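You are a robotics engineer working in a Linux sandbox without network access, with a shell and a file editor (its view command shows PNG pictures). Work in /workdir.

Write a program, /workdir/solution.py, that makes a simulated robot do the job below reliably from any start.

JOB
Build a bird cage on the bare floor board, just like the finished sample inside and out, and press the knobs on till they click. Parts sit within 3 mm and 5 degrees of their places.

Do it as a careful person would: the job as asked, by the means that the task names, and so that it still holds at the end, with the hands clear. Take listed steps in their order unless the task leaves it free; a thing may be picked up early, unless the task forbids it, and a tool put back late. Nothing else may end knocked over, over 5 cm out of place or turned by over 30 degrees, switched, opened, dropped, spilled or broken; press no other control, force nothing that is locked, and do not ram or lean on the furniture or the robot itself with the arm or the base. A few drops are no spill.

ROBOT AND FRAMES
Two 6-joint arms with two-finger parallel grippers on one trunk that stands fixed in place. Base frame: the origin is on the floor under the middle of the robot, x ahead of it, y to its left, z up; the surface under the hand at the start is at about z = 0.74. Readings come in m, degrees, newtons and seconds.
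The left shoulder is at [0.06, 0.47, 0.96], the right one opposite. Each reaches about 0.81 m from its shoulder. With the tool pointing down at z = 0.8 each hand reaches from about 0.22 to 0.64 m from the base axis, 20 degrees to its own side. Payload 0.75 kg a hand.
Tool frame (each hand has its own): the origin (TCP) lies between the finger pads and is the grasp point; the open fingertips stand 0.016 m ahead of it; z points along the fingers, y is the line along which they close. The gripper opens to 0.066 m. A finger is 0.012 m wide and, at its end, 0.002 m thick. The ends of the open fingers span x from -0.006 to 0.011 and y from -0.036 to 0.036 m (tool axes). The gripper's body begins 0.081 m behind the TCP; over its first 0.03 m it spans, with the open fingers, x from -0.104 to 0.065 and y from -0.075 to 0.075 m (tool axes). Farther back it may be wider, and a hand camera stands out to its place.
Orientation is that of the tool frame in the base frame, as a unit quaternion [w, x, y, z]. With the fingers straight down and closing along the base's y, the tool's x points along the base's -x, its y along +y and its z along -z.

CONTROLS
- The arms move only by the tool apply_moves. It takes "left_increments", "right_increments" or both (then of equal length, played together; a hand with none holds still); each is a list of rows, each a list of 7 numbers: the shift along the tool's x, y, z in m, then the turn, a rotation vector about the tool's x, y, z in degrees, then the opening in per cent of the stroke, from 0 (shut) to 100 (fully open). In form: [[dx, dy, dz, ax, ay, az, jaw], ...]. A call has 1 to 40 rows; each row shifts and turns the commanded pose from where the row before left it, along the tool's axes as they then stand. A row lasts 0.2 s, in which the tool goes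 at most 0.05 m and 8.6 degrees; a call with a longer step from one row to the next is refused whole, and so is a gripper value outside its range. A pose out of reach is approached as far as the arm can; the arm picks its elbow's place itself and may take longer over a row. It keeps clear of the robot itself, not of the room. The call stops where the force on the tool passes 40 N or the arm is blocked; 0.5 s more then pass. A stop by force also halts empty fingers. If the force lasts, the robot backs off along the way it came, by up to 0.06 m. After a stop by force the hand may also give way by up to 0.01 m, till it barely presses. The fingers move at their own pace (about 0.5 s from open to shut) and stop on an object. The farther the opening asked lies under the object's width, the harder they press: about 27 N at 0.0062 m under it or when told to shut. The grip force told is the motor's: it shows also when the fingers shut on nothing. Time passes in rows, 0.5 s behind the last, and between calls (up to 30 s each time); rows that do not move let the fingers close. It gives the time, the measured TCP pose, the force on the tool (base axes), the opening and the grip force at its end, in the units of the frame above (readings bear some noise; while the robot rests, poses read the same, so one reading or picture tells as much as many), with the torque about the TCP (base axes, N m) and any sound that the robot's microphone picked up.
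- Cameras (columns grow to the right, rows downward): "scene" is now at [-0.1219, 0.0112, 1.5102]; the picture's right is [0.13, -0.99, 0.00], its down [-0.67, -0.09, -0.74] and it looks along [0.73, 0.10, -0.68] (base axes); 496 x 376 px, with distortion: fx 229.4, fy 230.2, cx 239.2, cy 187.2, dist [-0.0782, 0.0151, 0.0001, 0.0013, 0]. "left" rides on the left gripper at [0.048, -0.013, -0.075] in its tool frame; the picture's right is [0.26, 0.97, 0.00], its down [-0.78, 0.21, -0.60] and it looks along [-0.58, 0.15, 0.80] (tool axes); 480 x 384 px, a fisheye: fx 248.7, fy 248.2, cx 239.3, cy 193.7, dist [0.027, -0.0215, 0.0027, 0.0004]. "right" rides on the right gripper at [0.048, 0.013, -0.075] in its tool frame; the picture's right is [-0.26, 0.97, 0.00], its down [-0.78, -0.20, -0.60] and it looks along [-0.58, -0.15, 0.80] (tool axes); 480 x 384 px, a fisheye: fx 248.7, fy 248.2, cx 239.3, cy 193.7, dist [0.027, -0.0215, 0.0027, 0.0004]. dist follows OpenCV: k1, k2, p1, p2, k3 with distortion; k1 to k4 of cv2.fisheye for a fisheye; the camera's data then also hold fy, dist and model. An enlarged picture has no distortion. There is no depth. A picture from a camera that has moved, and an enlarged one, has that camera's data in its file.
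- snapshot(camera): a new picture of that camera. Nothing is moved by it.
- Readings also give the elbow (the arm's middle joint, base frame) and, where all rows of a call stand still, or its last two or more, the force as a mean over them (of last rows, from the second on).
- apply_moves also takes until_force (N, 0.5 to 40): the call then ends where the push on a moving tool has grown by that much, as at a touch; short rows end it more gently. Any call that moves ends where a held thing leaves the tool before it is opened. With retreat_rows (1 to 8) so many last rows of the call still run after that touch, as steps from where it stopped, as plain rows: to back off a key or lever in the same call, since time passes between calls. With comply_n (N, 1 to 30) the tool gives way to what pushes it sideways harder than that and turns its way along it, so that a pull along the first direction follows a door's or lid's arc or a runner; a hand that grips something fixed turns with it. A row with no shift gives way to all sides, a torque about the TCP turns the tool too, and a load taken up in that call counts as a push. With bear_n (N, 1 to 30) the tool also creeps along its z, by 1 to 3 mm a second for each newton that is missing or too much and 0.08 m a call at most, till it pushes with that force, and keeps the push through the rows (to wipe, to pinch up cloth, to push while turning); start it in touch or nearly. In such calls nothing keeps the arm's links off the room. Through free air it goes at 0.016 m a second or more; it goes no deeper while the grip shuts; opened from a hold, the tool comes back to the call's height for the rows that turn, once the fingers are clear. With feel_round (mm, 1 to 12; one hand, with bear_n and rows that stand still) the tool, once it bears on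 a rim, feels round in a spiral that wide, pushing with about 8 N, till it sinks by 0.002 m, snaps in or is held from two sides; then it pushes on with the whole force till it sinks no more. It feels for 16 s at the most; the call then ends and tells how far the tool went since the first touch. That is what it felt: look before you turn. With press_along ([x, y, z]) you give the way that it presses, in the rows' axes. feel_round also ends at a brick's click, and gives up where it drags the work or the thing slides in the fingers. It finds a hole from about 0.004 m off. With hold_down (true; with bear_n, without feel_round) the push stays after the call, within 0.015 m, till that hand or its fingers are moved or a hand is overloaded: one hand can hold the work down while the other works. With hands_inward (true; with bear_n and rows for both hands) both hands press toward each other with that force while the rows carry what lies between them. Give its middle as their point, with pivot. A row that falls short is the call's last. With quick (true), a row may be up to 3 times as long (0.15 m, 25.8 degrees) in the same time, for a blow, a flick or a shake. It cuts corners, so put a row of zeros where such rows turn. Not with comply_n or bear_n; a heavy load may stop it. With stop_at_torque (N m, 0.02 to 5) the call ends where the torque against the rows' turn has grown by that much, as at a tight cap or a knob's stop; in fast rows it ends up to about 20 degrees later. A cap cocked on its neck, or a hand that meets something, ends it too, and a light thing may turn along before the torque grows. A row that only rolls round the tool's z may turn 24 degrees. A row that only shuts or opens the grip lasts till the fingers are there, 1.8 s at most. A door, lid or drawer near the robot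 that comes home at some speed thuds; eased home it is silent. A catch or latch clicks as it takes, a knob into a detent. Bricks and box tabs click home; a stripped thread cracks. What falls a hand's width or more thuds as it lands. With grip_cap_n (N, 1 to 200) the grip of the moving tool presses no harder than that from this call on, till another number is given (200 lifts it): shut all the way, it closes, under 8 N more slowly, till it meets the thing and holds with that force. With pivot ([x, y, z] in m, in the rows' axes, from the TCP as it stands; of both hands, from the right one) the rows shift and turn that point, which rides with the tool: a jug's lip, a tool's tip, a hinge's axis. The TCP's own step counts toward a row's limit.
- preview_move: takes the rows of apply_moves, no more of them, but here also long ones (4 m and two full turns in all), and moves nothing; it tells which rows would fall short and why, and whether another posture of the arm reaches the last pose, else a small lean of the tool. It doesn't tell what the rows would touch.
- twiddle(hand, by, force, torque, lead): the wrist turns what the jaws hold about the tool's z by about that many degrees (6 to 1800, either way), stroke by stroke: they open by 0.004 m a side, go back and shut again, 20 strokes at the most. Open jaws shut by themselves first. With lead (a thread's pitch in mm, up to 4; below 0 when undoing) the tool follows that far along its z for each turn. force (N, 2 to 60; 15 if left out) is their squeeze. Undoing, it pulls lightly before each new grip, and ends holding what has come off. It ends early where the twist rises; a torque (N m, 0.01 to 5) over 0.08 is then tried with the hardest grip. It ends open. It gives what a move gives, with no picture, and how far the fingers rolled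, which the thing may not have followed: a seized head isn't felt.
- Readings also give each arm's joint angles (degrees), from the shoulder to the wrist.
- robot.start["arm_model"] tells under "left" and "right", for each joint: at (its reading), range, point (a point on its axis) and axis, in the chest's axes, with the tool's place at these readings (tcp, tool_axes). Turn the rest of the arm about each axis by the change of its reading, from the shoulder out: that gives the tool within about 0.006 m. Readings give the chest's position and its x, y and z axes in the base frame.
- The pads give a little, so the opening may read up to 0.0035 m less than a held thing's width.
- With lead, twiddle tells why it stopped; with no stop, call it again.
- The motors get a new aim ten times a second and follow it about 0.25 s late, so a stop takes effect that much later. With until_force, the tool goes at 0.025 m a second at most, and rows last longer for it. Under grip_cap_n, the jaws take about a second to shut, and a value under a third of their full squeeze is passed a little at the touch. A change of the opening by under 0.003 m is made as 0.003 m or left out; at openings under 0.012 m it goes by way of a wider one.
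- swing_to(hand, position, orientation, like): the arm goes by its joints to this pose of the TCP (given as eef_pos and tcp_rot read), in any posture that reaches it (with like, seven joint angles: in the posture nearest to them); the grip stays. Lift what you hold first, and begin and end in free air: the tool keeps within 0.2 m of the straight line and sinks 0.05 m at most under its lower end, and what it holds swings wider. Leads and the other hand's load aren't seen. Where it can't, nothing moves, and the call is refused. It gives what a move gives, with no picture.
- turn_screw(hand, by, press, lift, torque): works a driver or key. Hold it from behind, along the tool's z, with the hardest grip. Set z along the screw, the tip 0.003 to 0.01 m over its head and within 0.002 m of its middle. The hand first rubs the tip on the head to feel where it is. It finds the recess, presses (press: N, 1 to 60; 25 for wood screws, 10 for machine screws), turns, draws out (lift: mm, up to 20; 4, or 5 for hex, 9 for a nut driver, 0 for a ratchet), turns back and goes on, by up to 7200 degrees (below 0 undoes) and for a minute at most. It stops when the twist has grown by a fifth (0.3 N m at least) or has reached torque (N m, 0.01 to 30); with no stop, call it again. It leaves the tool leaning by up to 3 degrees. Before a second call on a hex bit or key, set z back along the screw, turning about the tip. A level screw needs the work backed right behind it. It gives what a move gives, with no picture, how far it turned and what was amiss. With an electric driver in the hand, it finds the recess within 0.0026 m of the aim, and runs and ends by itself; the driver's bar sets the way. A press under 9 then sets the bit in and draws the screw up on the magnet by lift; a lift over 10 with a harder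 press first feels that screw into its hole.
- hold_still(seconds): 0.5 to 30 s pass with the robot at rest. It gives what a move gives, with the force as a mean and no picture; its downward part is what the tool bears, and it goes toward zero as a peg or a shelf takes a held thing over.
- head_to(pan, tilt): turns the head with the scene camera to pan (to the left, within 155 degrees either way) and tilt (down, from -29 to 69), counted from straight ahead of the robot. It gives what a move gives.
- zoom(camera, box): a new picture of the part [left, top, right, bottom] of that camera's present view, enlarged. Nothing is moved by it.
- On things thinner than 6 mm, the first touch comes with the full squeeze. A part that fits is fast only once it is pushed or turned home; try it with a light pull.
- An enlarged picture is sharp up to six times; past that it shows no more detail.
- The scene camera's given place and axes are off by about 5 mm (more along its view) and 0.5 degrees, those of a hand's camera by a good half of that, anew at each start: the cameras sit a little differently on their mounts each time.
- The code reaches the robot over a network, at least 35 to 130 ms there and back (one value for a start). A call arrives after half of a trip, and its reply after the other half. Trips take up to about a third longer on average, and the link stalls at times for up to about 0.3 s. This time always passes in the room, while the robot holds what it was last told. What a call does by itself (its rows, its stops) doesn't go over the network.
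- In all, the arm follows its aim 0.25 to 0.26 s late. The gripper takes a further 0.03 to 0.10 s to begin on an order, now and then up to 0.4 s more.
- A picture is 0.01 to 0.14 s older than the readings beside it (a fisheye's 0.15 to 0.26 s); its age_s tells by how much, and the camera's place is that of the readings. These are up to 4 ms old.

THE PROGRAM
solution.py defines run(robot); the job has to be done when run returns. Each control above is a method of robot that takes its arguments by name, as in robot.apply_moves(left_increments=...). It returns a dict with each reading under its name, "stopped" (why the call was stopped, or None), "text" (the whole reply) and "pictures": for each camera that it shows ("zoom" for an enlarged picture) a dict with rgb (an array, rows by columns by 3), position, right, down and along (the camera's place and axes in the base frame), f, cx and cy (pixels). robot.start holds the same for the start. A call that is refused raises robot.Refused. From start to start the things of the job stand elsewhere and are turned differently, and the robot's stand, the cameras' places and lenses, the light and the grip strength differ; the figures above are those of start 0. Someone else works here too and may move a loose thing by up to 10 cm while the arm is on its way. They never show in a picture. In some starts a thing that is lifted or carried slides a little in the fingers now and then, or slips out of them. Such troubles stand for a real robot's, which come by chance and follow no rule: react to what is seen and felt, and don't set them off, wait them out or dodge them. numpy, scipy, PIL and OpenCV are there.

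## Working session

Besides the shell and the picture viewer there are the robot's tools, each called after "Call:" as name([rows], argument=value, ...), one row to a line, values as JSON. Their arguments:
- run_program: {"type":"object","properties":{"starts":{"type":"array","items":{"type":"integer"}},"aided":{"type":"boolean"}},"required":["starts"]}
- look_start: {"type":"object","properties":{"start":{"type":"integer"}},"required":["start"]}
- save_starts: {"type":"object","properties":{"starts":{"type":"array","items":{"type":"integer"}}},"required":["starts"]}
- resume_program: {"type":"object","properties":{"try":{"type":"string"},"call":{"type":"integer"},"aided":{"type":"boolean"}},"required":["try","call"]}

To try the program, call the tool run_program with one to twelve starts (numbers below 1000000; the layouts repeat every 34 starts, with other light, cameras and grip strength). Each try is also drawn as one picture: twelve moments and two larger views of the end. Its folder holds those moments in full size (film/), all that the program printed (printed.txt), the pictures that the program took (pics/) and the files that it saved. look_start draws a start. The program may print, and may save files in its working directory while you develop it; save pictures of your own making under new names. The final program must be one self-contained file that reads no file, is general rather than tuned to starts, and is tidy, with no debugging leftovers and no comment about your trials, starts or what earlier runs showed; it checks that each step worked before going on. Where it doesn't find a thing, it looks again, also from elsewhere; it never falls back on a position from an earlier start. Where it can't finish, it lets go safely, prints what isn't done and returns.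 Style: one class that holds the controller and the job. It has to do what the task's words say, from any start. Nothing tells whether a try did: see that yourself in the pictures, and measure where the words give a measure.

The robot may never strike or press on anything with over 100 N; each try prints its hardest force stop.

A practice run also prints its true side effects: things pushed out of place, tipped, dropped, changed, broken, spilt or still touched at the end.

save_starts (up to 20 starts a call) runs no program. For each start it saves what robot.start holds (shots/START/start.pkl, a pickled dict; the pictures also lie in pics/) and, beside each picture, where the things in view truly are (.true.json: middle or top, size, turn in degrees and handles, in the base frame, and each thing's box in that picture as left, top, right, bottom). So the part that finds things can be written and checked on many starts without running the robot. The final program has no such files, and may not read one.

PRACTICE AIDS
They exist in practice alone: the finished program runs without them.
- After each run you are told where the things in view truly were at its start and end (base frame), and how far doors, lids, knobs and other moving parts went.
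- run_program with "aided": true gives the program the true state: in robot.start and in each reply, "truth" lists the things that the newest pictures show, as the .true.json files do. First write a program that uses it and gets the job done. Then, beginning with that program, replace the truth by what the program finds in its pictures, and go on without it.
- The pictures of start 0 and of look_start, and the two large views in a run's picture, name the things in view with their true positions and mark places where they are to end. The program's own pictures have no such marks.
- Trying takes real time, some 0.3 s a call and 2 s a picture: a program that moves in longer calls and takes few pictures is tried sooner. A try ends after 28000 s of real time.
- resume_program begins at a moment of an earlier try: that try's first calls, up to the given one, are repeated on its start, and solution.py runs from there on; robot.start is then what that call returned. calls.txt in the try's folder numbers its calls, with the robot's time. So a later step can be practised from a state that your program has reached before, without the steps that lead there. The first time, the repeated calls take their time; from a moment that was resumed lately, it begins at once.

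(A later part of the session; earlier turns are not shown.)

Call:
run_program(starts=[42,44,46,47,48,49,50,51,52,53,55,56])

```text
start 42: the program ran to its end; ended at 1094 s after 810 calls; force stops 0; side effects: none; picture: runs/022_start42/film.png
truly, at the start (base frame, m): cage floor board middle [0.495, -0.002, 0.75], turned -92.0 degrees; cage post middle [0.331, -0.351, 0.84], turned -89.0 degrees; cage post middle [0.332, -0.401, 0.84], turned -89.0 degrees; cage post middle [0.333, -0.451, 0.84], turned -89.0 degrees; cage post middle [0.335, -0.501, 0.84], turned -89.0 degrees; short cage wall middle [0.328, 0.266, 0.822], turned -86.0 degrees; short cage wall middle [0.398, 0.271, 0.822], turned -86.0 degrees; cage door wall middle [0.468, 0.275, 0.822], turned -86.0 degrees; long cage wall middle [0.538, 0.28, 0.822], turned -86.0 degrees; bird perch middle [0.33, -0.301, 0.788], turned -89.0 degrees; seed cup middle [0.273, -0.153, 0.756], turned -13.0 degrees; cage roof middle [0.57, -0.39, 0.76], turned 157.0 degrees; corner knob middle [0.34, 0.138, 0.75], turned 65.0 degrees; corner knob middle [0.503, -0.172, 0.75], turned -136.0 degrees; corner knob middle [0.302, 0.054, 0.75], turned -45.0 degrees; corner knob middle [0.419, -0.229, 0.75], turned -169.0 degrees
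truly, at the end (base frame, m): cage floor board middle [0.362, 0.017, 0.75], turned -1.0 degrees; cage post middle [0.471, 0.091, 0.84], turned 89.0 degrees; cage post middle [0.469, -0.044, 0.84], turned -1.0 degrees; cage post middle [0.253, -0.041, 0.84], turned -91.0 degrees; cage post middle [0.255, 0.095, 0.84], turned 0.0 degrees; short cage wall middle [0.47, 0.024, 0.834], turned 89.0 degrees; short cage wall middle [0.254, 0.027, 0.834], turned -91.0 degrees; cage door wall middle [0.361, -0.043, 0.834], turned -1.0 degrees; long cage wall middle [0.364, 0.093, 0.834], turned -1.0 degrees; bird perch middle [0.317, 0.027, 0.788], turned -1.0 degrees; seed cup middle [0.414, 0.025, 0.762], turned -69.0 degrees; cage roof middle [0.362, 0.026, 0.93], turned 179.0 degrees; corner knob middle [0.471, 0.091, 0.932], turned 54.0 degrees; corner knob middle [0.469, -0.044, 0.932], turned -59.0 degrees; corner knob middle [0.255, 0.095, 0.932], turned -139.0 degrees; corner knob middle [0.253, -0.041, 0.932], turned -117.0 degrees
07 -0.02] 0.6s
  [164@788] match scene+left+right ok knob 3:0.73/218 board:0.61/46 perch 1/postR:0.50/35 all 0.73 strain 2.3 moved [ 0.18 -0.03 -0.04] [ 0.4  -0.15 -0.22] 0.6s
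   plug off -8.1 [-0.05  0.26  7.77] [-0.37 -0.21 -0.29] tool [-0.6  -0.21 -1.27]
  [165@794] match scene+left+right ok knob 3:0.96/260 board:0.25/1 perch 1/postR:0.60/49 all 0.74 strain 3.9 moved [ 0.12 -0.35  1.78] [ 0.11 -0.06  0.05] 0.7s
== @797 press knob 3
  [166@802] match scene+right ok knob 3:0.96/146 board:0.51/36 perch 1/postR:0.00/0 all 0.83 strain 3.1 moved [-0.09 -0.08  0.05] [-0.18  0.22  0.02] 0.4s
  TEXT 806 heard: snap
   press 22 [ 0.49  0.57 -0.36] [8.9, 9.9, 21.0]
END 15 clicked 4 fails 0 cpu 109

start 44: the program ran to its end; ended at 1886 s after 1182 calls; force stops 0; side effects: none; picture: runs/022_start44/film.png
truly, at the start (base frame, m): cage floor board middle [0.551, 0.069, 0.75], turned -89.0 degrees; cage post middle [0.449, -0.17, 0.84], turned -87.0 degrees; cage post middle [0.452, -0.22, 0.84], turned -87.0 degrees; cage post middle [0.455, -0.27, 0.84], turned -87.0 degrees; cage post middle [0.458, -0.319, 0.84], turned -87.0 degrees; short cage wall middle [0.49, 0.405, 0.822], turned -75.0 degrees; short cage wall middle [0.557, 0.424, 0.822], turned -75.0 degrees; cage door wall middle [0.625, 0.442, 0.822], turned -75.0 degrees; long cage wall middle [0.692, 0.46, 0.822], turned -75.0 degrees; bird perch middle [0.447, -0.12, 0.788], turned -87.0 degrees; seed cup middle [0.37, -0.249, 0.756], turned 102.0 degrees; cage roof middle [0.681, -0.205, 0.76], turned 15.0 degrees; corner knob middle [0.592, 0.293, 0.75], turned -61.0 degrees; corner knob middle [0.376, -0.169, 0.75], turned -22.0 degrees; corner knob middle [0.384, -0.068, 0.75], turned -72.0 degrees; corner knob middle [0.502, 0.262, 0.75], turned 20.0 degrees
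truly, at the end (base frame, m): cage floor board middle [0.444, 0.071, 0.75], turned 88.0 degrees; cage post middle [0.506, 0.178, 0.841], turned -1.0 degrees; cage post middle [0.501, -0.039, 0.84], turned 88.0 degrees; cage post middle [0.364, -0.035, 0.84], turned -1.0 degrees; cage post middle [0.37, 0.181, 0.84], turned -91.0 degrees; short cage wall middle [0.432, -0.036, 0.834], turned -2.0 degrees; short cage wall middle [0.438, 0.18, 0.834], turned -1.0 degrees; cage door wall middle [0.503, 0.07, 0.834], turned -92.0 degrees; long cage wall middle [0.367, 0.073, 0.834], turned -91.0 degrees; bird perch middle [0.434, 0.027, 0.788], turned -92.0 degrees; seed cup middle [0.437, 0.123, 0.762], turned -141.0 degrees; cage roof middle [0.435, 0.072, 0.931], turned 89.0 degrees; corner knob middle [0.37, 0.181, 0.932], turned 134.0 degrees; corner knob middle [0.501, -0.039, 0.932], turned -81.0 degrees; corner knob middle [0.364, -0.035, 0.932], turned -163.0 degrees; corner knob middle [0.506, 0.178, 0.932], turned 52.0 degrees
 0.05] 0.5s
  [242@1161] match scene+left+right ok knob 4:0.74/267 board:0.23/50 perch 1/postR:0.37/43 all 0.65 strain 3.9 moved [-0.15 -0.5   0.23] [-1.02  0.19  0.11] 0.6s
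   plug off -6.8 [-0.41 -0.93  9.05] [-0.24 -0.83 -0.11] tool [-0.42  0.71 -0.06]
  [243@1167] match scene+left+right ok knob 4:0.94/262 board:0.35/66 perch 1/postR:0.72/106 all 0.61 strain 6.3 moved [0.44 0.07 2.24] [-0.43 -0.    0.21] 0.6s
== @1170 press knob 4
  [244@1175] match scene+left ok knob 4:0.98/144 board:0.44/154 perch 1/postR:0.40/22 all 0.67 strain 5.4 moved [-0.1   0.26 -0.04] [0.24 0.07 0.15] 0.3s
  TEXT 1178 heard: snap
   press 22 [-0.67 -0.56 -1.11] [-8.2, 5.7, 16.2]
END 15 clicked 4 fails 2 cpu 163

start 46: the program ran to its end; ended at 1696 s after 1071 calls; force stops 0; side effects: none; picture: runs/022_start46/film.png
truly, at the start (base frame, m): cage floor board middle [0.546, 0.034, 0.75], turned -5.0 degrees; cage post middle [0.399, -0.266, 0.84], turned -82.0 degrees; cage post middle [0.406, -0.315, 0.84], turned -82.0 degrees; cage post middle [0.412, -0.365, 0.84], turned -82.0 degrees; cage post middle [0.419, -0.415, 0.84], turned -82.0 degrees; short cage wall middle [0.491, 0.313, 0.822], turned -81.0 degrees; short cage wall middle [0.56, 0.324, 0.822], turned -81.0 degrees; cage door wall middle [0.629, 0.335, 0.822], turned -81.0 degrees; long cage wall middle [0.698, 0.345, 0.822], turned -81.0 degrees; bird perch middle [0.392, -0.216, 0.788], turned -82.0 degrees; seed cup middle [0.316, -0.415, 0.756], turned -137.0 degrees; cage roof middle [0.66, -0.299, 0.76], turned 2.0 degrees; corner knob middle [0.403, 0.207, 0.75], turned 173.0 degrees; corner knob middle [0.464, 0.188, 0.75], turned -81.0 degrees; corner knob middle [0.351, 0.184, 0.75], turned -93.0 degrees; corner knob middle [0.381, -0.061, 0.75], turned -4.0 degrees
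truly, at the end (base frame, m): cage floor board middle [0.389, -0.026, 0.75], turned -104.0 degrees; cage post middle [0.49, 0.061, 0.841], turned 77.0 degrees; cage post middle [0.306, -0.117, 0.841], turned -104.0 degrees; cage post middle [0.439, -0.149, 0.84], turned -103.0 degrees; cage post middle [0.357, 0.093, 0.84], turned -104.0 degrees; short cage wall middle [0.424, 0.077, 0.834], turned -13.0 degrees; short cage wall middle [0.372, -0.133, 0.834], turned -13.0 degrees; cage door wall middle [0.332, -0.012, 0.834], turned -104.0 degrees; long cage wall middle [0.464, -0.044, 0.834], turned -104.0 degrees; bird perch middle [0.409, 0.016, 0.788], turned 76.0 degrees; seed cup middle [0.385, -0.079, 0.762], turned -31.0 degrees; cage roof middle [0.398, -0.028, 0.931], turned 77.0 degrees; corner knob middle [0.49, 0.062, 0.932], turned -40.0 degrees; corner knob middle [0.306, -0.117, 0.932], turned 163.0 degrees; corner knob middle [0.357, 0.093, 0.932], turned 23.0 degrees; corner knob middle [0.439, -0.149, 0.932], turned -32.0 degrees
1] 0.4s
  [209@1047] match scene+left+right ok knob 2:0.81/241 board:0.83/20 perch 1/postR:0.67/24 all 0.76 strain 4.7 moved [ 0.16 -0.06  0.02] [-0.65  0.15  0.  ] 0.5s
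   plug off -6.3 [ 0.07 -1.24  9.57] [ 0.03 -0.54 -0.36] tool [-0.68  0.66  0.52]
  [210@1053] match scene+left+right ok knob 2:0.68/289 board:0.69/23 perch 1/postR:0.71/32 all 0.69 strain 5.3 moved [ 1.48 -0.56  1.75] [-0.56  0.08 -0.08] 0.5s
== @1056 press knob 2
  [211@1061] match scene+left ok knob 2:0.98/157 board:0.75/58 perch 1/postR:0.57/43 all 0.74 strain 3.4 moved [-0.55 -0.06  0.02] [ 0.28  0.03 -0.01] 0.3s
  TEXT 1067 heard: snap
   press 22 [ 1.8  -0.99 -0.64] [-5.4, 5.0, 16.8]
END 15 clicked 4 fails 3 cpu 141

start 47: the program ran to its end; ended at 1265 s after 918 calls; force stops 0; side effects: none; picture: runs/022_start47/film.png
truly, at the start (base frame, m): cage floor board middle [0.476, 0.06, 0.75], turned -92.0 degrees; cage post middle [0.415, -0.184, 0.84], turned -88.0 degrees; cage post middle [0.416, -0.234, 0.84], turned -88.0 degrees; cage post middle [0.418, -0.284, 0.84], turned -88.0 degrees; cage post middle [0.419, -0.334, 0.84], turned -88.0 degrees; short cage wall middle [0.4, 0.427, 0.822], turned -123.0 degrees; short cage wall middle [0.459, 0.388, 0.822], turned -123.0 degrees; cage door wall middle [0.517, 0.35, 0.822], turned -123.0 degrees; long cage wall middle [0.575, 0.311, 0.822], turned -123.0 degrees; bird perch middle [0.413, -0.135, 0.788], turned -88.0 degrees; seed cup middle [0.317, -0.244, 0.756], turned -161.0 degrees; cage roof middle [0.637, -0.332, 0.76], turned 20.0 degrees; corner knob middle [0.631, 0.1, 0.75], turned -143.0 degrees; corner knob middle [0.34, 0.011, 0.75], turned -44.0 degrees; corner knob middle [0.331, 0.123, 0.75], turned -167.0 degrees; corner knob middle [0.335, -0.328, 0.75], turned 6.0 degrees
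truly, at the end (base frame, m): cage floor board middle [0.407, 0.053, 0.75], turned 76.0 degrees; cage post middle [0.49, 0.144, 0.84], turned -14.0 degrees; cage post middle [0.358, 0.177, 0.841], turned -104.0 degrees; cage post middle [0.306, -0.033, 0.84], turned 166.0 degrees; cage post middle [0.438, -0.065, 0.841], turned -14.0 degrees; short cage wall middle [0.372, -0.049, 0.834], turned -13.0 degrees; short cage wall middle [0.424, 0.16, 0.834], turned 166.0 degrees; cage door wall middle [0.464, 0.04, 0.834], turned 76.0 degrees; long cage wall middle [0.332, 0.072, 0.834], turned 76.0 degrees; bird perch middle [0.387, 0.012, 0.788], turned 76.0 degrees; seed cup middle [0.411, 0.106, 0.762], turned -28.0 degrees; cage roof middle [0.398, 0.055, 0.931], turned 76.0 degrees; corner knob middle [0.438, -0.065, 0.932], turned 101.0 degrees; corner knob middle [0.306, -0.033, 0.932], turned 138.0 degrees; corner knob middle [0.49, 0.144, 0.932], turned 37.0 degrees; corner knob middle [0.358, 0.176, 0.932], turned -122.0 degrees
 0.09] 0.6s
  [172@895] match scene+left+right ok knob 3:0.69/266 board:0.76/112 perch 1/postR:0.76/86 all 0.65 strain 5.2 moved [-0.26 -0.03  0.14] [-0.15  0.17 -0.17] 0.6s
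   plug off -5.6 [-0.48 -0.09 10.37] [ 0.01 -0.26 -0.07] tool [-0.43  0.83  1.34]
  [173@901] match scene+left+right ok knob 3:0.98/280 board:0.76/166 perch 1/postR:0.64/209 all 0.70 strain 4.7 moved [0.11 0.68 1.98] [-0.51  0.1   0.09] 0.8s
== @904 press knob 3
  [174@909] match scene+right ok knob 3:0.97/141 board:0.74/99 perch 1/postR:0.69/121 all 0.64 strain 2.2 moved [ 0.15 -0.07  0.02] [-0.01  0.11 -0.11] 0.4s
  TEXT 914 heard: snap
   press 22 [ 1.9   0.45 -0.32] [2.2, 2.1, 19.4]
END 15 clicked 4 fails 2 cpu 121

start 48: the program ran to its end; ended at 1100 s after 778 calls; force stops 0; side effects: none; picture: runs/022_start48/film.png
truly, at the start (base frame, m): cage floor board middle [0.467, 0.064, 0.75], turned -88.0 degrees; cage post middle [0.357, -0.253, 0.84], turned -80.0 degrees; cage post middle [0.365, -0.302, 0.84], turned -80.0 degrees; cage post middle [0.374, -0.351, 0.84], turned -80.0 degrees; cage post middle [0.383, -0.401, 0.84], turned -80.0 degrees; short cage wall middle [0.326, 0.391, 0.822], turned -91.0 degrees; short cage wall middle [0.396, 0.39, 0.822], turned -91.0 degrees; cage door wall middle [0.466, 0.39, 0.822], turned -91.0 degrees; long cage wall middle [0.536, 0.389, 0.822], turned -91.0 degrees; bird perch middle [0.348, -0.204, 0.788], turned -80.0 degrees; seed cup middle [0.61, 0.018, 0.756], turned -24.0 degrees; cage roof middle [0.57, -0.235, 0.76], turned -99.0 degrees; corner knob middle [0.384, 0.229, 0.75], turned 134.0 degrees; corner knob middle [0.272, 0.309, 0.75], turned -53.0 degrees; corner knob middle [0.285, 0.159, 0.75], turned -165.0 degrees; corner knob middle [0.327, 0.025, 0.75], turned -170.0 degrees
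truly, at the end (base frame, m): cage floor board middle [0.346, 0.001, 0.75], turned -105.0 degrees; cage post middle [0.449, 0.085, 0.841], turned 75.0 degrees; cage post middle [0.317, 0.121, 0.84], turned -15.0 degrees; cage post middle [0.261, -0.087, 0.841], turned -105.0 degrees; cage post middle [0.392, -0.123, 0.84], turned -105.0 degrees; short cage wall middle [0.327, -0.105, 0.834], turned 165.0 degrees; short cage wall middle [0.383, 0.103, 0.834], turned -15.0 degrees; cage door wall middle [0.289, 0.017, 0.834], turned -105.0 degrees; long cage wall middle [0.42, -0.019, 0.834], turned 75.0 degrees; bird perch middle [0.366, 0.042, 0.788], turned 75.0 degrees; seed cup middle [0.341, -0.052, 0.762], turned -75.0 degrees; cage roof middle [0.354, -0.001, 0.931], turned -105.0 degrees; corner knob middle [0.449, 0.085, 0.932], turned 57.0 degrees; corner knob middle [0.272, 0.309, 0.75], turned -53.0 degrees; corner knob middle [0.261, -0.087, 0.932], turned 151.0 degrees; corner knob middle [0.317, 0.121, 0.932], turned 29.0 degrees
nap
   press 22 [1.17 1.12 0.2 ] [1.2, 0.4, 20.3]
the knob 4 can't be brought to its place
the knob 4 can't be brought to its place
the knob 4 can't be brought to its place
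the knob 4 can't be brought to its place
the knob 4 can't be brought to its place
the knob 4 can't be brought to its place
the knob 4 can't be brought to its place
the knob 4 can't be brought to its place
the knob 4 can't be brought to its place
the knob 4 can't be brought to its place
the knob 4 can't be brought to its place
the knob 4 can't be brought to its place
the knob 4 can't be brought to its place
the knob 4 can't be brought to its place
the knob 4 can't be brought to its place
END 14 clicked 3 fails 15 cpu 117

start 49: the program ran to its end; ended at 1259 s after 866 calls; force stops 0; side effects: none; picture: runs/022_start49/film.png
truly, at the start (base frame, m): cage floor board middle [0.551, 0.019, 0.75], turned -167.0 degrees; cage post middle [0.36, -0.216, 0.84], turned -77.0 degrees; cage post middle [0.372, -0.265, 0.84], turned -77.0 degrees; cage post middle [0.383, -0.314, 0.84], turned -77.0 degrees; cage post middle [0.395, -0.362, 0.84], turned -77.0 degrees; short cage wall middle [0.399, 0.386, 0.822], turned -91.0 degrees; short cage wall middle [0.469, 0.384, 0.822], turned -91.0 degrees; cage door wall middle [0.539, 0.383, 0.822], turned -91.0 degrees; long cage wall middle [0.608, 0.381, 0.822], turned -91.0 degrees; bird perch middle [0.349, -0.168, 0.788], turned -77.0 degrees; seed cup middle [0.345, -0.03, 0.756], turned -41.0 degrees; cage roof middle [0.622, -0.307, 0.76], turned -128.0 degrees; corner knob middle [0.375, 0.039, 0.75], turned 170.0 degrees; corner knob middle [0.565, 0.203, 0.75], turned -171.0 degrees; corner knob middle [0.507, 0.188, 0.75], turned -71.0 degrees; corner knob middle [0.443, 0.176, 0.75], turned 179.0 degrees
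truly, at the end (base frame, m): cage floor board middle [0.417, 0.023, 0.75], turned 80.0 degrees; cage post middle [0.36, 0.142, 0.84], turned 80.0 degrees; cage post middle [0.457, -0.094, 0.84], turned -11.0 degrees; cage post middle [0.322, -0.071, 0.84], turned -100.0 degrees; cage post middle [0.494, 0.119, 0.84], turned 80.0 degrees; short cage wall middle [0.39, -0.082, 0.834], turned 170.0 degrees; short cage wall middle [0.427, 0.131, 0.834], turned -10.0 degrees; cage door wall middle [0.476, 0.013, 0.834], turned -100.0 degrees; long cage wall middle [0.341, 0.035, 0.834], turned -100.0 degrees; bird perch middle [0.401, -0.02, 0.788], turned -100.0 degrees; seed cup middle [0.417, 0.076, 0.762], turned 21.0 degrees; cage roof middle [0.408, 0.025, 0.931], turned -100.0 degrees; corner knob middle [0.494, 0.119, 0.932], turned 41.0 degrees; corner knob middle [0.36, 0.142, 0.932], turned 128.0 degrees; corner knob middle [0.457, -0.094, 0.932], turned 126.0 degrees; corner knob middle [0.322, -0.071, 0.932], turned 163.0 degrees
 [0.1  0.12 0.04] 0.4s
  [194@844] match left+right ok knob 1:0.74/215 board:0.69/77 perch 1/postR:0.19/146 all 0.37 strain 3.3 moved [ 0.02 -0.08 -0.37] [0.26 0.44 0.14] 0.5s
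   plug off -10.8 [ 0.29 -0.76  5.08] [-0.18  0.74  0.07] tool [-0.18 -0.65 -3.83]
  [195@849] match left+right ok knob 1:0.88/233 board:0.83/97 perch 1/postR:0.60/168 all 0.50 strain 3.4 moved [-0.4  -0.6   1.37] [-0.11  0.   -0.07] 0.6s
== @852 press knob 1
  [196@857] match scene+right ok knob 1:0.95/139 board:0.62/133 perch 1/postR:0.77/112 all 0.72 strain 6.0 moved [-0.08  0.24  0.29] [ 0.01  0.1  -0.17] 0.4s
  TEXT 862 heard: snap
   press 22 [ 1.93  1.11 -0.08] [5.3, 6.8, 22.3]
END 15 clicked 4 fails 0 cpu 137

start 50: the program ran to its end; ended at 1230 s after 891 calls; force stops 0; side effects: none; picture: runs/022_start50/film.png
truly, at the start (base frame, m): cage floor board middle [0.496, 0.026, 0.75], turned 55.0 degrees; cage post middle [0.336, -0.28, 0.84], turned -89.0 degrees; cage post middle [0.337, -0.33, 0.84], turned -89.0 degrees; cage post middle [0.338, -0.38, 0.84], turned -89.0 degrees; cage post middle [0.339, -0.43, 0.84], turned -89.0 degrees; short cage wall middle [0.445, 0.341, 0.822], turned -98.0 degrees; short cage wall middle [0.514, 0.332, 0.822], turned -98.0 degrees; cage door wall middle [0.583, 0.322, 0.822], turned -98.0 degrees; long cage wall middle [0.653, 0.312, 0.822], turned -98.0 degrees; bird perch middle [0.336, -0.23, 0.788], turned -89.0 degrees; seed cup middle [0.424, -0.25, 0.756], turned 101.0 degrees; cage roof middle [0.598, -0.333, 0.76], turned -62.0 degrees; corner knob middle [0.349, 0.215, 0.75], turned 114.0 degrees; corner knob middle [0.288, 0.144, 0.75], turned 88.0 degrees; corner knob middle [0.302, -0.141, 0.75], turned 64.0 degrees; corner knob middle [0.285, 0.075, 0.75], turned -127.0 degrees
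truly, at the end (base frame, m): cage floor board middle [0.409, 0.04, 0.75], turned 76.0 degrees; cage post middle [0.361, 0.163, 0.841], turned 75.0 degrees; cage post middle [0.493, 0.131, 0.84], turned 76.0 degrees; cage post middle [0.308, -0.047, 0.84], turned 166.0 degrees; cage post middle [0.441, -0.079, 0.841], turned -14.0 degrees; short cage wall middle [0.375, -0.063, 0.834], turned 166.0 degrees; short cage wall middle [0.427, 0.147, 0.834], turned -14.0 degrees; cage door wall middle [0.467, 0.026, 0.834], turned -104.0 degrees; long cage wall middle [0.334, 0.058, 0.834], turned -104.0 degrees; bird perch middle [0.39, -0.001, 0.788], turned 76.0 degrees; seed cup middle [0.413, 0.093, 0.762], turned -34.0 degrees; cage roof middle [0.4, 0.042, 0.931], turned -104.0 degrees; corner knob middle [0.361, 0.163, 0.932], turned 71.0 degrees; corner knob middle [0.308, -0.047, 0.932], turned -168.0 degrees; corner knob middle [0.441, -0.078, 0.932], turned -76.0 degrees; corner knob middle [0.493, 0.131, 0.932], turned 85.0 degrees
7 0.36 0.05] 0.5s
  [184@868] match scene+left+right ok knob 1:0.35/321 board:0.74/87 perch 1/postR:0.68/31 all 0.60 strain 2.5 moved [ 0.26  0.11 -0.27] [1.29 0.22 0.27] 0.6s
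   plug off -9.4 [-1.63  1.07  6.35] [ 0.35 -0.8  -0.07] tool [ 0.47 -1.72 -2.76]
  [185@874] match scene+left+right ok knob 1:0.63/313 board:0.67/95 perch 1/postR:0.68/31 all 0.62 strain 4.3 moved [ 0.57 -0.55  1.78] [0.09 0.15 0.09] 0.5s
== @877 press knob 1
  [186@882] match scene+right ok knob 1:0.98/149 board:0.66/117 perch 1/postR:0.75/102 all 0.80 strain 4.3 moved [0.07 0.08 0.2 ] [-0.31  0.17 -0.05] 0.4s
  TEXT 887 heard: snap
   press 22 [-0.1   1.53 -0.22] [-1.1, -2.0, 20.2]
END 15 clicked 4 fails 2 cpu 127

start 51: the program ran to its end; ended at 1114 s after 767 calls; force stops 0; side effects: none; picture: runs/022_start51/film.png
truly, at the start (base frame, m): cage floor board middle [0.537, 0.082, 0.75], turned 176.0 degrees; cage post middle [0.4, -0.205, 0.84], turned -90.0 degrees; cage post middle [0.4, -0.255, 0.84], turned -90.0 degrees; cage post middle [0.4, -0.305, 0.84], turned -90.0 degrees; cage post middle [0.4, -0.355, 0.84], turned -90.0 degrees; short cage wall middle [0.428, 0.45, 0.822], turned -120.0 degrees; short cage wall middle [0.488, 0.415, 0.822], turned -120.0 degrees; cage door wall middle [0.549, 0.381, 0.822], turned -120.0 degrees; long cage wall middle [0.61, 0.346, 0.822], turned -120.0 degrees; bird perch middle [0.4, -0.155, 0.788], turned -90.0 degrees; seed cup middle [0.355, 0.019, 0.756], turned -82.0 degrees; cage roof middle [0.662, -0.323, 0.76], turned 85.0 degrees; corner knob middle [0.336, 0.363, 0.75], turned -28.0 degrees; corner knob middle [0.377, -0.069, 0.75], turned -154.0 degrees; corner knob middle [0.574, -0.055, 0.75], turned 87.0 degrees; corner knob middle [0.329, -0.269, 0.75], turned -65.0 degrees
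truly, at the end (base frame, m): cage floor board middle [0.395, 0.024, 0.75], turned 72.0 degrees; cage post middle [0.356, 0.15, 0.84], turned 72.0 degrees; cage post middle [0.418, -0.097, 0.841], turned -16.0 degrees; cage post middle [0.289, -0.055, 0.84], turned -108.0 degrees; cage post middle [0.485, 0.109, 0.84], turned 72.0 degrees; short cage wall middle [0.354, -0.076, 0.834], turned -18.0 degrees; short cage wall middle [0.421, 0.129, 0.834], turned 162.0 degrees; cage door wall middle [0.452, 0.007, 0.834], turned 72.0 degrees; long cage wall middle [0.322, 0.048, 0.834], turned 72.0 degrees; bird perch middle [0.373, -0.016, 0.788], turned -108.0 degrees; seed cup middle [0.402, 0.076, 0.762], turned 91.0 degrees; cage roof middle [0.387, 0.027, 0.931], turned 72.0 degrees; corner knob middle [0.485, 0.109, 0.932], turned 82.0 degrees; corner knob middle [0.356, 0.15, 0.932], turned -125.0 degrees; corner knob middle [0.289, -0.055, 0.932], turned 175.0 degrees; corner knob middle [0.418, -0.096, 0.932], turned -65.0 degrees
-0.42 -0.09] 0.5s
  [168@745] match scene+left+right ok knob 3:0.35/309 board:0.55/115 perch 1/postR:0.68/65 all 0.48 strain 2.8 moved [-0.03  1.22  0.11] [ 2.66 -0.69 -0.33] 0.6s
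   plug off -7.9 [-0.47 -0.13  8.01] [-0.41 -0.3   0.02] tool [ 0.37  0.   -1.05]
  [169@751] match scene+left+right ok knob 3:0.84/241 board:0.62/120 perch 1/postR:0.76/73 all 0.65 strain 4.6 moved [0.4  0.11 1.56] [0.1  0.12 0.09] 0.6s
== @754 press knob 3
  [170@759] match scene+right ok knob 3:0.95/143 board:0.59/142 perch 1/postR:0.78/145 all 0.72 strain 2.6 moved [ 0.52 -0.24  0.07] [-0.17  0.19 -0.01] 0.5s
  TEXT 763 heard: snap
   press 22 [1.85 1.75 0.12] [6.1, 5.2, 23.0]
END 15 clicked 4 fails 1 cpu 118

start 52: the program ran to its end; ended at 1055 s after 756 calls; force stops 0; side effects: none; picture: runs/022_start52/film.png
truly, at the start (base frame, m): cage floor board middle [0.546, 0.041, 0.75], turned -138.0 degrees; cage post middle [0.398, -0.239, 0.84], turned -94.0 degrees; cage post middle [0.395, -0.289, 0.84], turned -94.0 degrees; cage post middle [0.392, -0.339, 0.84], turned -94.0 degrees; cage post middle [0.389, -0.389, 0.84], turned -94.0 degrees; short cage wall middle [0.361, 0.378, 0.822], turned -94.0 degrees; short cage wall middle [0.431, 0.373, 0.822], turned -94.0 degrees; cage door wall middle [0.501, 0.369, 0.822], turned -94.0 degrees; long cage wall middle [0.571, 0.364, 0.822], turned -94.0 degrees; bird perch middle [0.401, -0.189, 0.788], turned -94.0 degrees; seed cup middle [0.318, -0.277, 0.756], turned -75.0 degrees; cage roof middle [0.631, -0.315, 0.76], turned -178.0 degrees; corner knob middle [0.491, 0.234, 0.75], turned -178.0 degrees; corner knob middle [0.357, -0.008, 0.75], turned 135.0 degrees; corner knob middle [0.337, 0.188, 0.75], turned 80.0 degrees; corner knob middle [0.432, 0.258, 0.75], turned 87.0 degrees
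truly, at the end (base frame, m): cage floor board middle [0.405, -0.004, 0.75], turned 74.0 degrees; cage post middle [0.361, 0.122, 0.84], turned 74.0 degrees; cage post middle [0.491, 0.084, 0.84], turned 74.0 degrees; cage post middle [0.301, -0.086, 0.84], turned -106.0 degrees; cage post middle [0.432, -0.124, 0.84], turned -16.0 degrees; short cage wall middle [0.366, -0.105, 0.834], turned 164.0 degrees; short cage wall middle [0.426, 0.103, 0.834], turned -16.0 degrees; cage door wall middle [0.461, -0.02, 0.834], turned 74.0 degrees; long cage wall middle [0.331, 0.018, 0.834], turned -106.0 degrees; bird perch middle [0.383, -0.044, 0.788], turned -106.0 degrees; seed cup middle [0.41, 0.05, 0.762], turned 19.0 degrees; cage roof middle [0.396, -0.001, 0.93], turned -106.0 degrees; corner knob middle [0.491, 0.084, 0.932], turned 51.0 degrees; corner knob middle [0.432, -0.124, 0.932], turned -34.0 degrees; corner knob middle [0.301, -0.086, 0.932], turned -179.0 degrees; corner knob middle [0.361, 0.122, 0.932], turned 61.0 degrees
-0.45  0.03] 0.5s
  [163@735] match scene+left+right ok knob 4:0.64/239 board:0.76/51 perch 1/postR:0.44/6 all 0.67 strain 2.7 moved [-0.33 -0.31 -0.22] [ 0.57 -0.07  0.02] 0.6s
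   plug off -5.5 [-0.7   0.47 10.28] [ 0.51  0.44 -0.12] tool [0.37 0.01 1.36]
  [164@741] match scene+left+right ok knob 4:0.75/254 board:0.78/100 perch 1/postR:0.55/74 all 0.60 strain 4.4 moved [-0.15 -0.32  1.69] [ 0.27 -0.05  0.01] 0.7s
== @744 press knob 4
  [165@749] match scene+left ok knob 4:0.98/143 board:0.56/138 perch 1/postR:0.38/13 all 0.71 strain 3.1 moved [0.3  0.11 0.02] [ 0.2   0.23 -0.05] 0.4s
  TEXT 752 heard: snap
   press 22 [ 0.39 -0.62  0.06] [-6.3, 6.1, 14.9]
END 15 clicked 4 fails 1 cpu 110

start 53: the program ran to its end; ended at 1099 s after 810 calls; force stops 0; side effects: none; picture: runs/022_start53/film.png
truly, at the start (base frame, m): cage floor board middle [0.498, -0.045, 0.75], turned 177.0 degrees; cage post middle [0.316, -0.247, 0.84], turned -80.0 degrees; cage post middle [0.324, -0.297, 0.84], turned -80.0 degrees; cage post middle [0.333, -0.346, 0.84], turned -80.0 degrees; cage post middle [0.341, -0.395, 0.84], turned -80.0 degrees; short cage wall middle [0.356, 0.262, 0.822], turned -83.0 degrees; short cage wall middle [0.425, 0.271, 0.822], turned -83.0 degrees; cage door wall middle [0.495, 0.28, 0.822], turned -83.0 degrees; long cage wall middle [0.564, 0.289, 0.822], turned -83.0 degrees; bird perch middle [0.307, -0.198, 0.788], turned -80.0 degrees; seed cup middle [0.314, -0.055, 0.756], turned 138.0 degrees; cage roof middle [0.586, -0.395, 0.76], turned -11.0 degrees; corner knob middle [0.381, 0.101, 0.75], turned -159.0 degrees; corner knob middle [0.491, -0.201, 0.75], turned -127.0 degrees; corner knob middle [0.32, 0.124, 0.75], turned 80.0 degrees; corner knob middle [0.328, 0.063, 0.75], turned -73.0 degrees
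truly, at the end (base frame, m): cage floor board middle [0.362, 0.035, 0.75], turned -179.0 degrees; cage post middle [0.471, -0.041, 0.841], turned -1.0 degrees; cage post middle [0.253, 0.093, 0.84], turned -89.0 degrees; cage post middle [0.255, -0.043, 0.84], turned -88.0 degrees; cage post middle [0.47, 0.095, 0.84], turned -89.0 degrees; short cage wall middle [0.471, 0.027, 0.834], turned 91.0 degrees; short cage wall middle [0.254, 0.024, 0.834], turned -89.0 degrees; cage door wall middle [0.361, 0.094, 0.834], turned 1.0 degrees; long cage wall middle [0.363, -0.042, 0.834], turned 1.0 degrees; bird perch middle [0.407, 0.026, 0.788], turned 1.0 degrees; seed cup middle [0.31, 0.024, 0.762], turned 139.0 degrees; cage roof middle [0.362, 0.026, 0.931], turned 1.0 degrees; corner knob middle [0.47, 0.095, 0.932], turned 113.0 degrees; corner knob middle [0.472, -0.041, 0.932], turned -74.0 degrees; corner knob middle [0.255, -0.043, 0.932], turned 168.0 degrees; corner knob middle [0.253, 0.093, 0.932], turned 169.0 degrees
 -0.02 -0.05] 0.5s
  [163@787] match scene+left+right ok knob 3:0.79/232 board:0.00/0 perch 1/postR:0.84/111 all 0.68 strain 1.8 moved [-0.05  0.17 -0.1 ] [ 0.12 -0.03 -0.12] 0.5s
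   plug off -8.1 [-0.4  -1.08  7.88] [-0.24 -0.07 -0.13] tool [ 0.93 -0.15 -1.13]
  [164@793] match scene+left+right ok knob 3:0.84/250 board:0.00/0 perch 1/postR:0.83/118 all 0.72 strain 5.0 moved [0.39 0.23 1.65] [0.18 0.23 0.08] 0.5s
== @796 press knob 3
  [165@801] match scene+right ok knob 3:0.97/139 board:0.79/35 perch 1/postR:0.84/129 all 0.83 strain 2.3 moved [ 0.1  -0.04  0.07] [-0.21  0.11  0.08] 0.4s
  TEXT 806 heard: snap
   press 22 [0.91 1.32 0.06] [-4.5, -4.5, 16.8]
END 15 clicked 4 fails 0 cpu 114

start 55: the program ran to its end; ended at 1093 s after 816 calls; force stops 0; side effects: none; picture: runs/022_start55/film.png
truly, at the start (base frame, m): cage floor board middle [0.495, 0.043, 0.75], turned 162.0 degrees; cage post middle [0.329, -0.293, 0.84], turned -74.0 degrees; cage post middle [0.343, -0.341, 0.84], turned -74.0 degrees; cage post middle [0.356, -0.389, 0.84], turned -74.0 degrees; cage post middle [0.37, -0.437, 0.84], turned -74.0 degrees; short cage wall middle [0.378, 0.328, 0.822], turned -90.0 degrees; short cage wall middle [0.448, 0.328, 0.822], turned -90.0 degrees; cage door wall middle [0.518, 0.328, 0.822], turned -90.0 degrees; long cage wall middle [0.588, 0.328, 0.822], turned -90.0 degrees; bird perch middle [0.315, -0.245, 0.788], turned -74.0 degrees; seed cup middle [0.442, -0.145, 0.756], turned -105.0 degrees; cage roof middle [0.58, -0.386, 0.76], turned -129.0 degrees; corner knob middle [0.301, 0.005, 0.75], turned 134.0 degrees; corner knob middle [0.291, 0.104, 0.75], turned -175.0 degrees; corner knob middle [0.288, -0.044, 0.75], turned 30.0 degrees; corner knob middle [0.52, -0.136, 0.75], turned 107.0 degrees
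truly, at the end (base frame, m): cage floor board middle [0.373, 0.023, 0.75], turned 78.0 degrees; cage post middle [0.321, 0.145, 0.84], turned 77.0 degrees; cage post middle [0.407, -0.095, 0.84], turned -12.0 degrees; cage post middle [0.275, -0.066, 0.84], turned -102.0 degrees; cage post middle [0.454, 0.116, 0.84], turned 168.0 degrees; short cage wall middle [0.341, -0.081, 0.834], turned -12.0 degrees; short cage wall middle [0.387, 0.13, 0.834], turned -12.0 degrees; cage door wall middle [0.431, 0.011, 0.834], turned -102.0 degrees; long cage wall middle [0.298, 0.039, 0.834], turned -102.0 degrees; bird perch middle [0.354, -0.019, 0.788], turned -102.0 degrees; seed cup middle [0.375, 0.076, 0.762], turned -5.0 degrees; cage roof middle [0.364, 0.025, 0.931], turned -102.0 degrees; corner knob middle [0.454, 0.116, 0.932], turned 36.0 degrees; corner knob middle [0.321, 0.145, 0.932], turned 76.0 degrees; corner knob middle [0.275, -0.066, 0.932], turned -178.0 degrees; corner knob middle [0.407, -0.095, 0.932], turned -62.0 degrees
0.57 0.33 0.11] 0.5s
  [166@795] match scene+left+right ok knob 4:0.43/292 board:0.66/106 perch 1/postR:0.61/51 all 0.57 strain 2.9 moved [ 0.1   0.34 -0.28] [1.22 0.18 1.06] 0.5s
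   plug off -9.2 [0.18 0.5  6.72] [ 0.09 -0.41 -0.05] tool [-0.19 -0.05 -2.36]
  [167@801] match scene+left+right ok knob 4:0.81/217 board:0.73/114 perch 1/postR:0.63/59 all 0.64 strain 4.1 moved [-0.24 -0.29  1.76] [ 0.28 -0.05 -0.12] 0.7s
== @804 press knob 4
  [168@809] match scene+right ok knob 4:0.97/128 board:0.64/131 perch 1/postR:0.76/133 all 0.69 strain 3.2 moved [0.   0.02 0.18] [-0.45  0.21 -0.06] 0.4s
  TEXT 812 heard: snap
   press 22 [1.84 1.53 0.34] [0.7, 1.0, 21.4]
END 15 clicked 4 fails 0 cpu 118

start 56: the program ran to its end; ended at 471 s after 363 calls; force stops 0; side effects: cage post3 is still touched; picture: runs/022_start56/film.png
truly, at the start (base frame, m): cage floor board middle [0.576, 0.052, 0.75], turned -175.0 degrees; cage post middle [0.435, -0.207, 0.84], turned -95.0 degrees; cage post middle [0.431, -0.257, 0.84], turned -95.0 degrees; cage post middle [0.426, -0.307, 0.84], turned -95.0 degrees; cage post middle [0.422, -0.357, 0.84], turned -95.0 degrees; short cage wall middle [0.431, 0.355, 0.822], turned -96.0 degrees; short cage wall middle [0.5, 0.347, 0.822], turned -96.0 degrees; cage door wall middle [0.57, 0.34, 0.822], turned -96.0 degrees; long cage wall middle [0.64, 0.332, 0.822], turned -96.0 degrees; bird perch middle [0.439, -0.158, 0.788], turned -95.0 degrees; seed cup middle [0.378, -0.033, 0.756], turned -117.0 degrees; cage roof middle [0.655, -0.171, 0.76], turned 2.0 degrees; corner knob middle [0.471, 0.21, 0.75], turned 47.0 degrees; corner knob middle [0.38, 0.146, 0.75], turned 31.0 degrees; corner knob middle [0.591, 0.186, 0.75], turned -151.0 degrees; corner knob middle [0.355, -0.191, 0.75], turned 85.0 degrees
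truly, at the end (base frame, m): cage floor board middle [0.407, 0.028, 0.75], turned 90.0 degrees; cage post middle [0.33, 0.136, 0.84], turned 88.0 degrees; cage post middle [0.466, -0.08, 0.84], turned 0.0 degrees; cage post middle [0.33, -0.08, 0.84], turned -89.0 degrees; cage post middle [0.468, 0.158, 0.92], turned 91.0 degrees; short cage wall middle [0.431, 0.355, 0.822], turned -96.0 degrees; short cage wall middle [0.5, 0.347, 0.822], turned -96.0 degrees; cage door wall middle [0.57, 0.34, 0.822], turned -96.0 degrees; long cage wall middle [0.64, 0.332, 0.822], turned -96.0 degrees; bird perch middle [0.398, -0.016, 0.788], turned -90.0 degrees; seed cup middle [0.397, 0.08, 0.762], turned 83.0 degrees; cage roof middle [0.655, -0.171, 0.76], turned 2.0 degrees; corner knob middle [0.471, 0.21, 0.75], turned 47.0 degrees; corner knob middle [0.375, 0.497, 0.75], turned -73.0 degrees; corner knob middle [0.591, 0.186, 0.75], turned -151.0 degrees; corner knob middle [0.355, -0.191, 0.75], turned 85.0 degrees
 move straight there
the post 5 of the post rack can't be brought to its place
the right arm can't move straight there
the post 5 of the post rack can't be brought to its place
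the right arm can't move straight there
the post 5 of the post rack can't be brought to its place
the right arm can't move straight there
the post 5 of the post rack can't be brought to its place
the right arm can't move straight there
the post 5 of the post rack can't be brought to its place
the right arm can't move straight there
the post 5 of the post rack can't be brought to its place
the right arm can't move straight there
the post 5 of the post rack can't be brought to its place
END 5 clicked 0 fails 15 cpu 49
```

```bash
cd /workdir && ls && wc -l src/*.py
```

```text
__pycache__
an.py
ba.py
ba_sets.pkl
col.pkl
dev.py
dev_old.py
e1.py
e2.py
e3.py
e4.py
e5.py
e6.py
e7.py
ed.py
edges.json
lay.py
m.png
mk.sh
mont.py
mounts.pkl
pics
plot.py
reach.py
runs
shape.json
shots
show.sh
sim_out.txt
sim_time.txt
solution.py
src
src_ctx3
src_ctx5
src_old
start0
t1.py
t10.py
t11.py
t12.py
t13.py
t14.py
t2.py
t3.py
t4.py
t5.py
t6.py
t7.py
t8.py
t9.py
t_cons.py
t_cup.py
t_dr.py
t_e.py
t_feas.py
t_fing.py
t_k.py
t_lag.py
t_lag2.py
t_lag3.py
t_lag4.py
t_lag5.py
t_r.py
t_sim.py
tab.py
tab.txt
tour.pkl
v
   113 src/a_geom.py
   231 src/b_shapes.py
   359 src/c_vision.py
   105 src/d_arm.py
    71 src/d_grips.py
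   311 src/e_move.py
   228 src/f_look.py
   242 src/g_plan.py
   431 src/h_job.py
   102 src/kin.py
    10 src/run1.py
     8 src/run2.py
    16 src/run_dev.py
    72 src/z_dev.py
  2299 total
```

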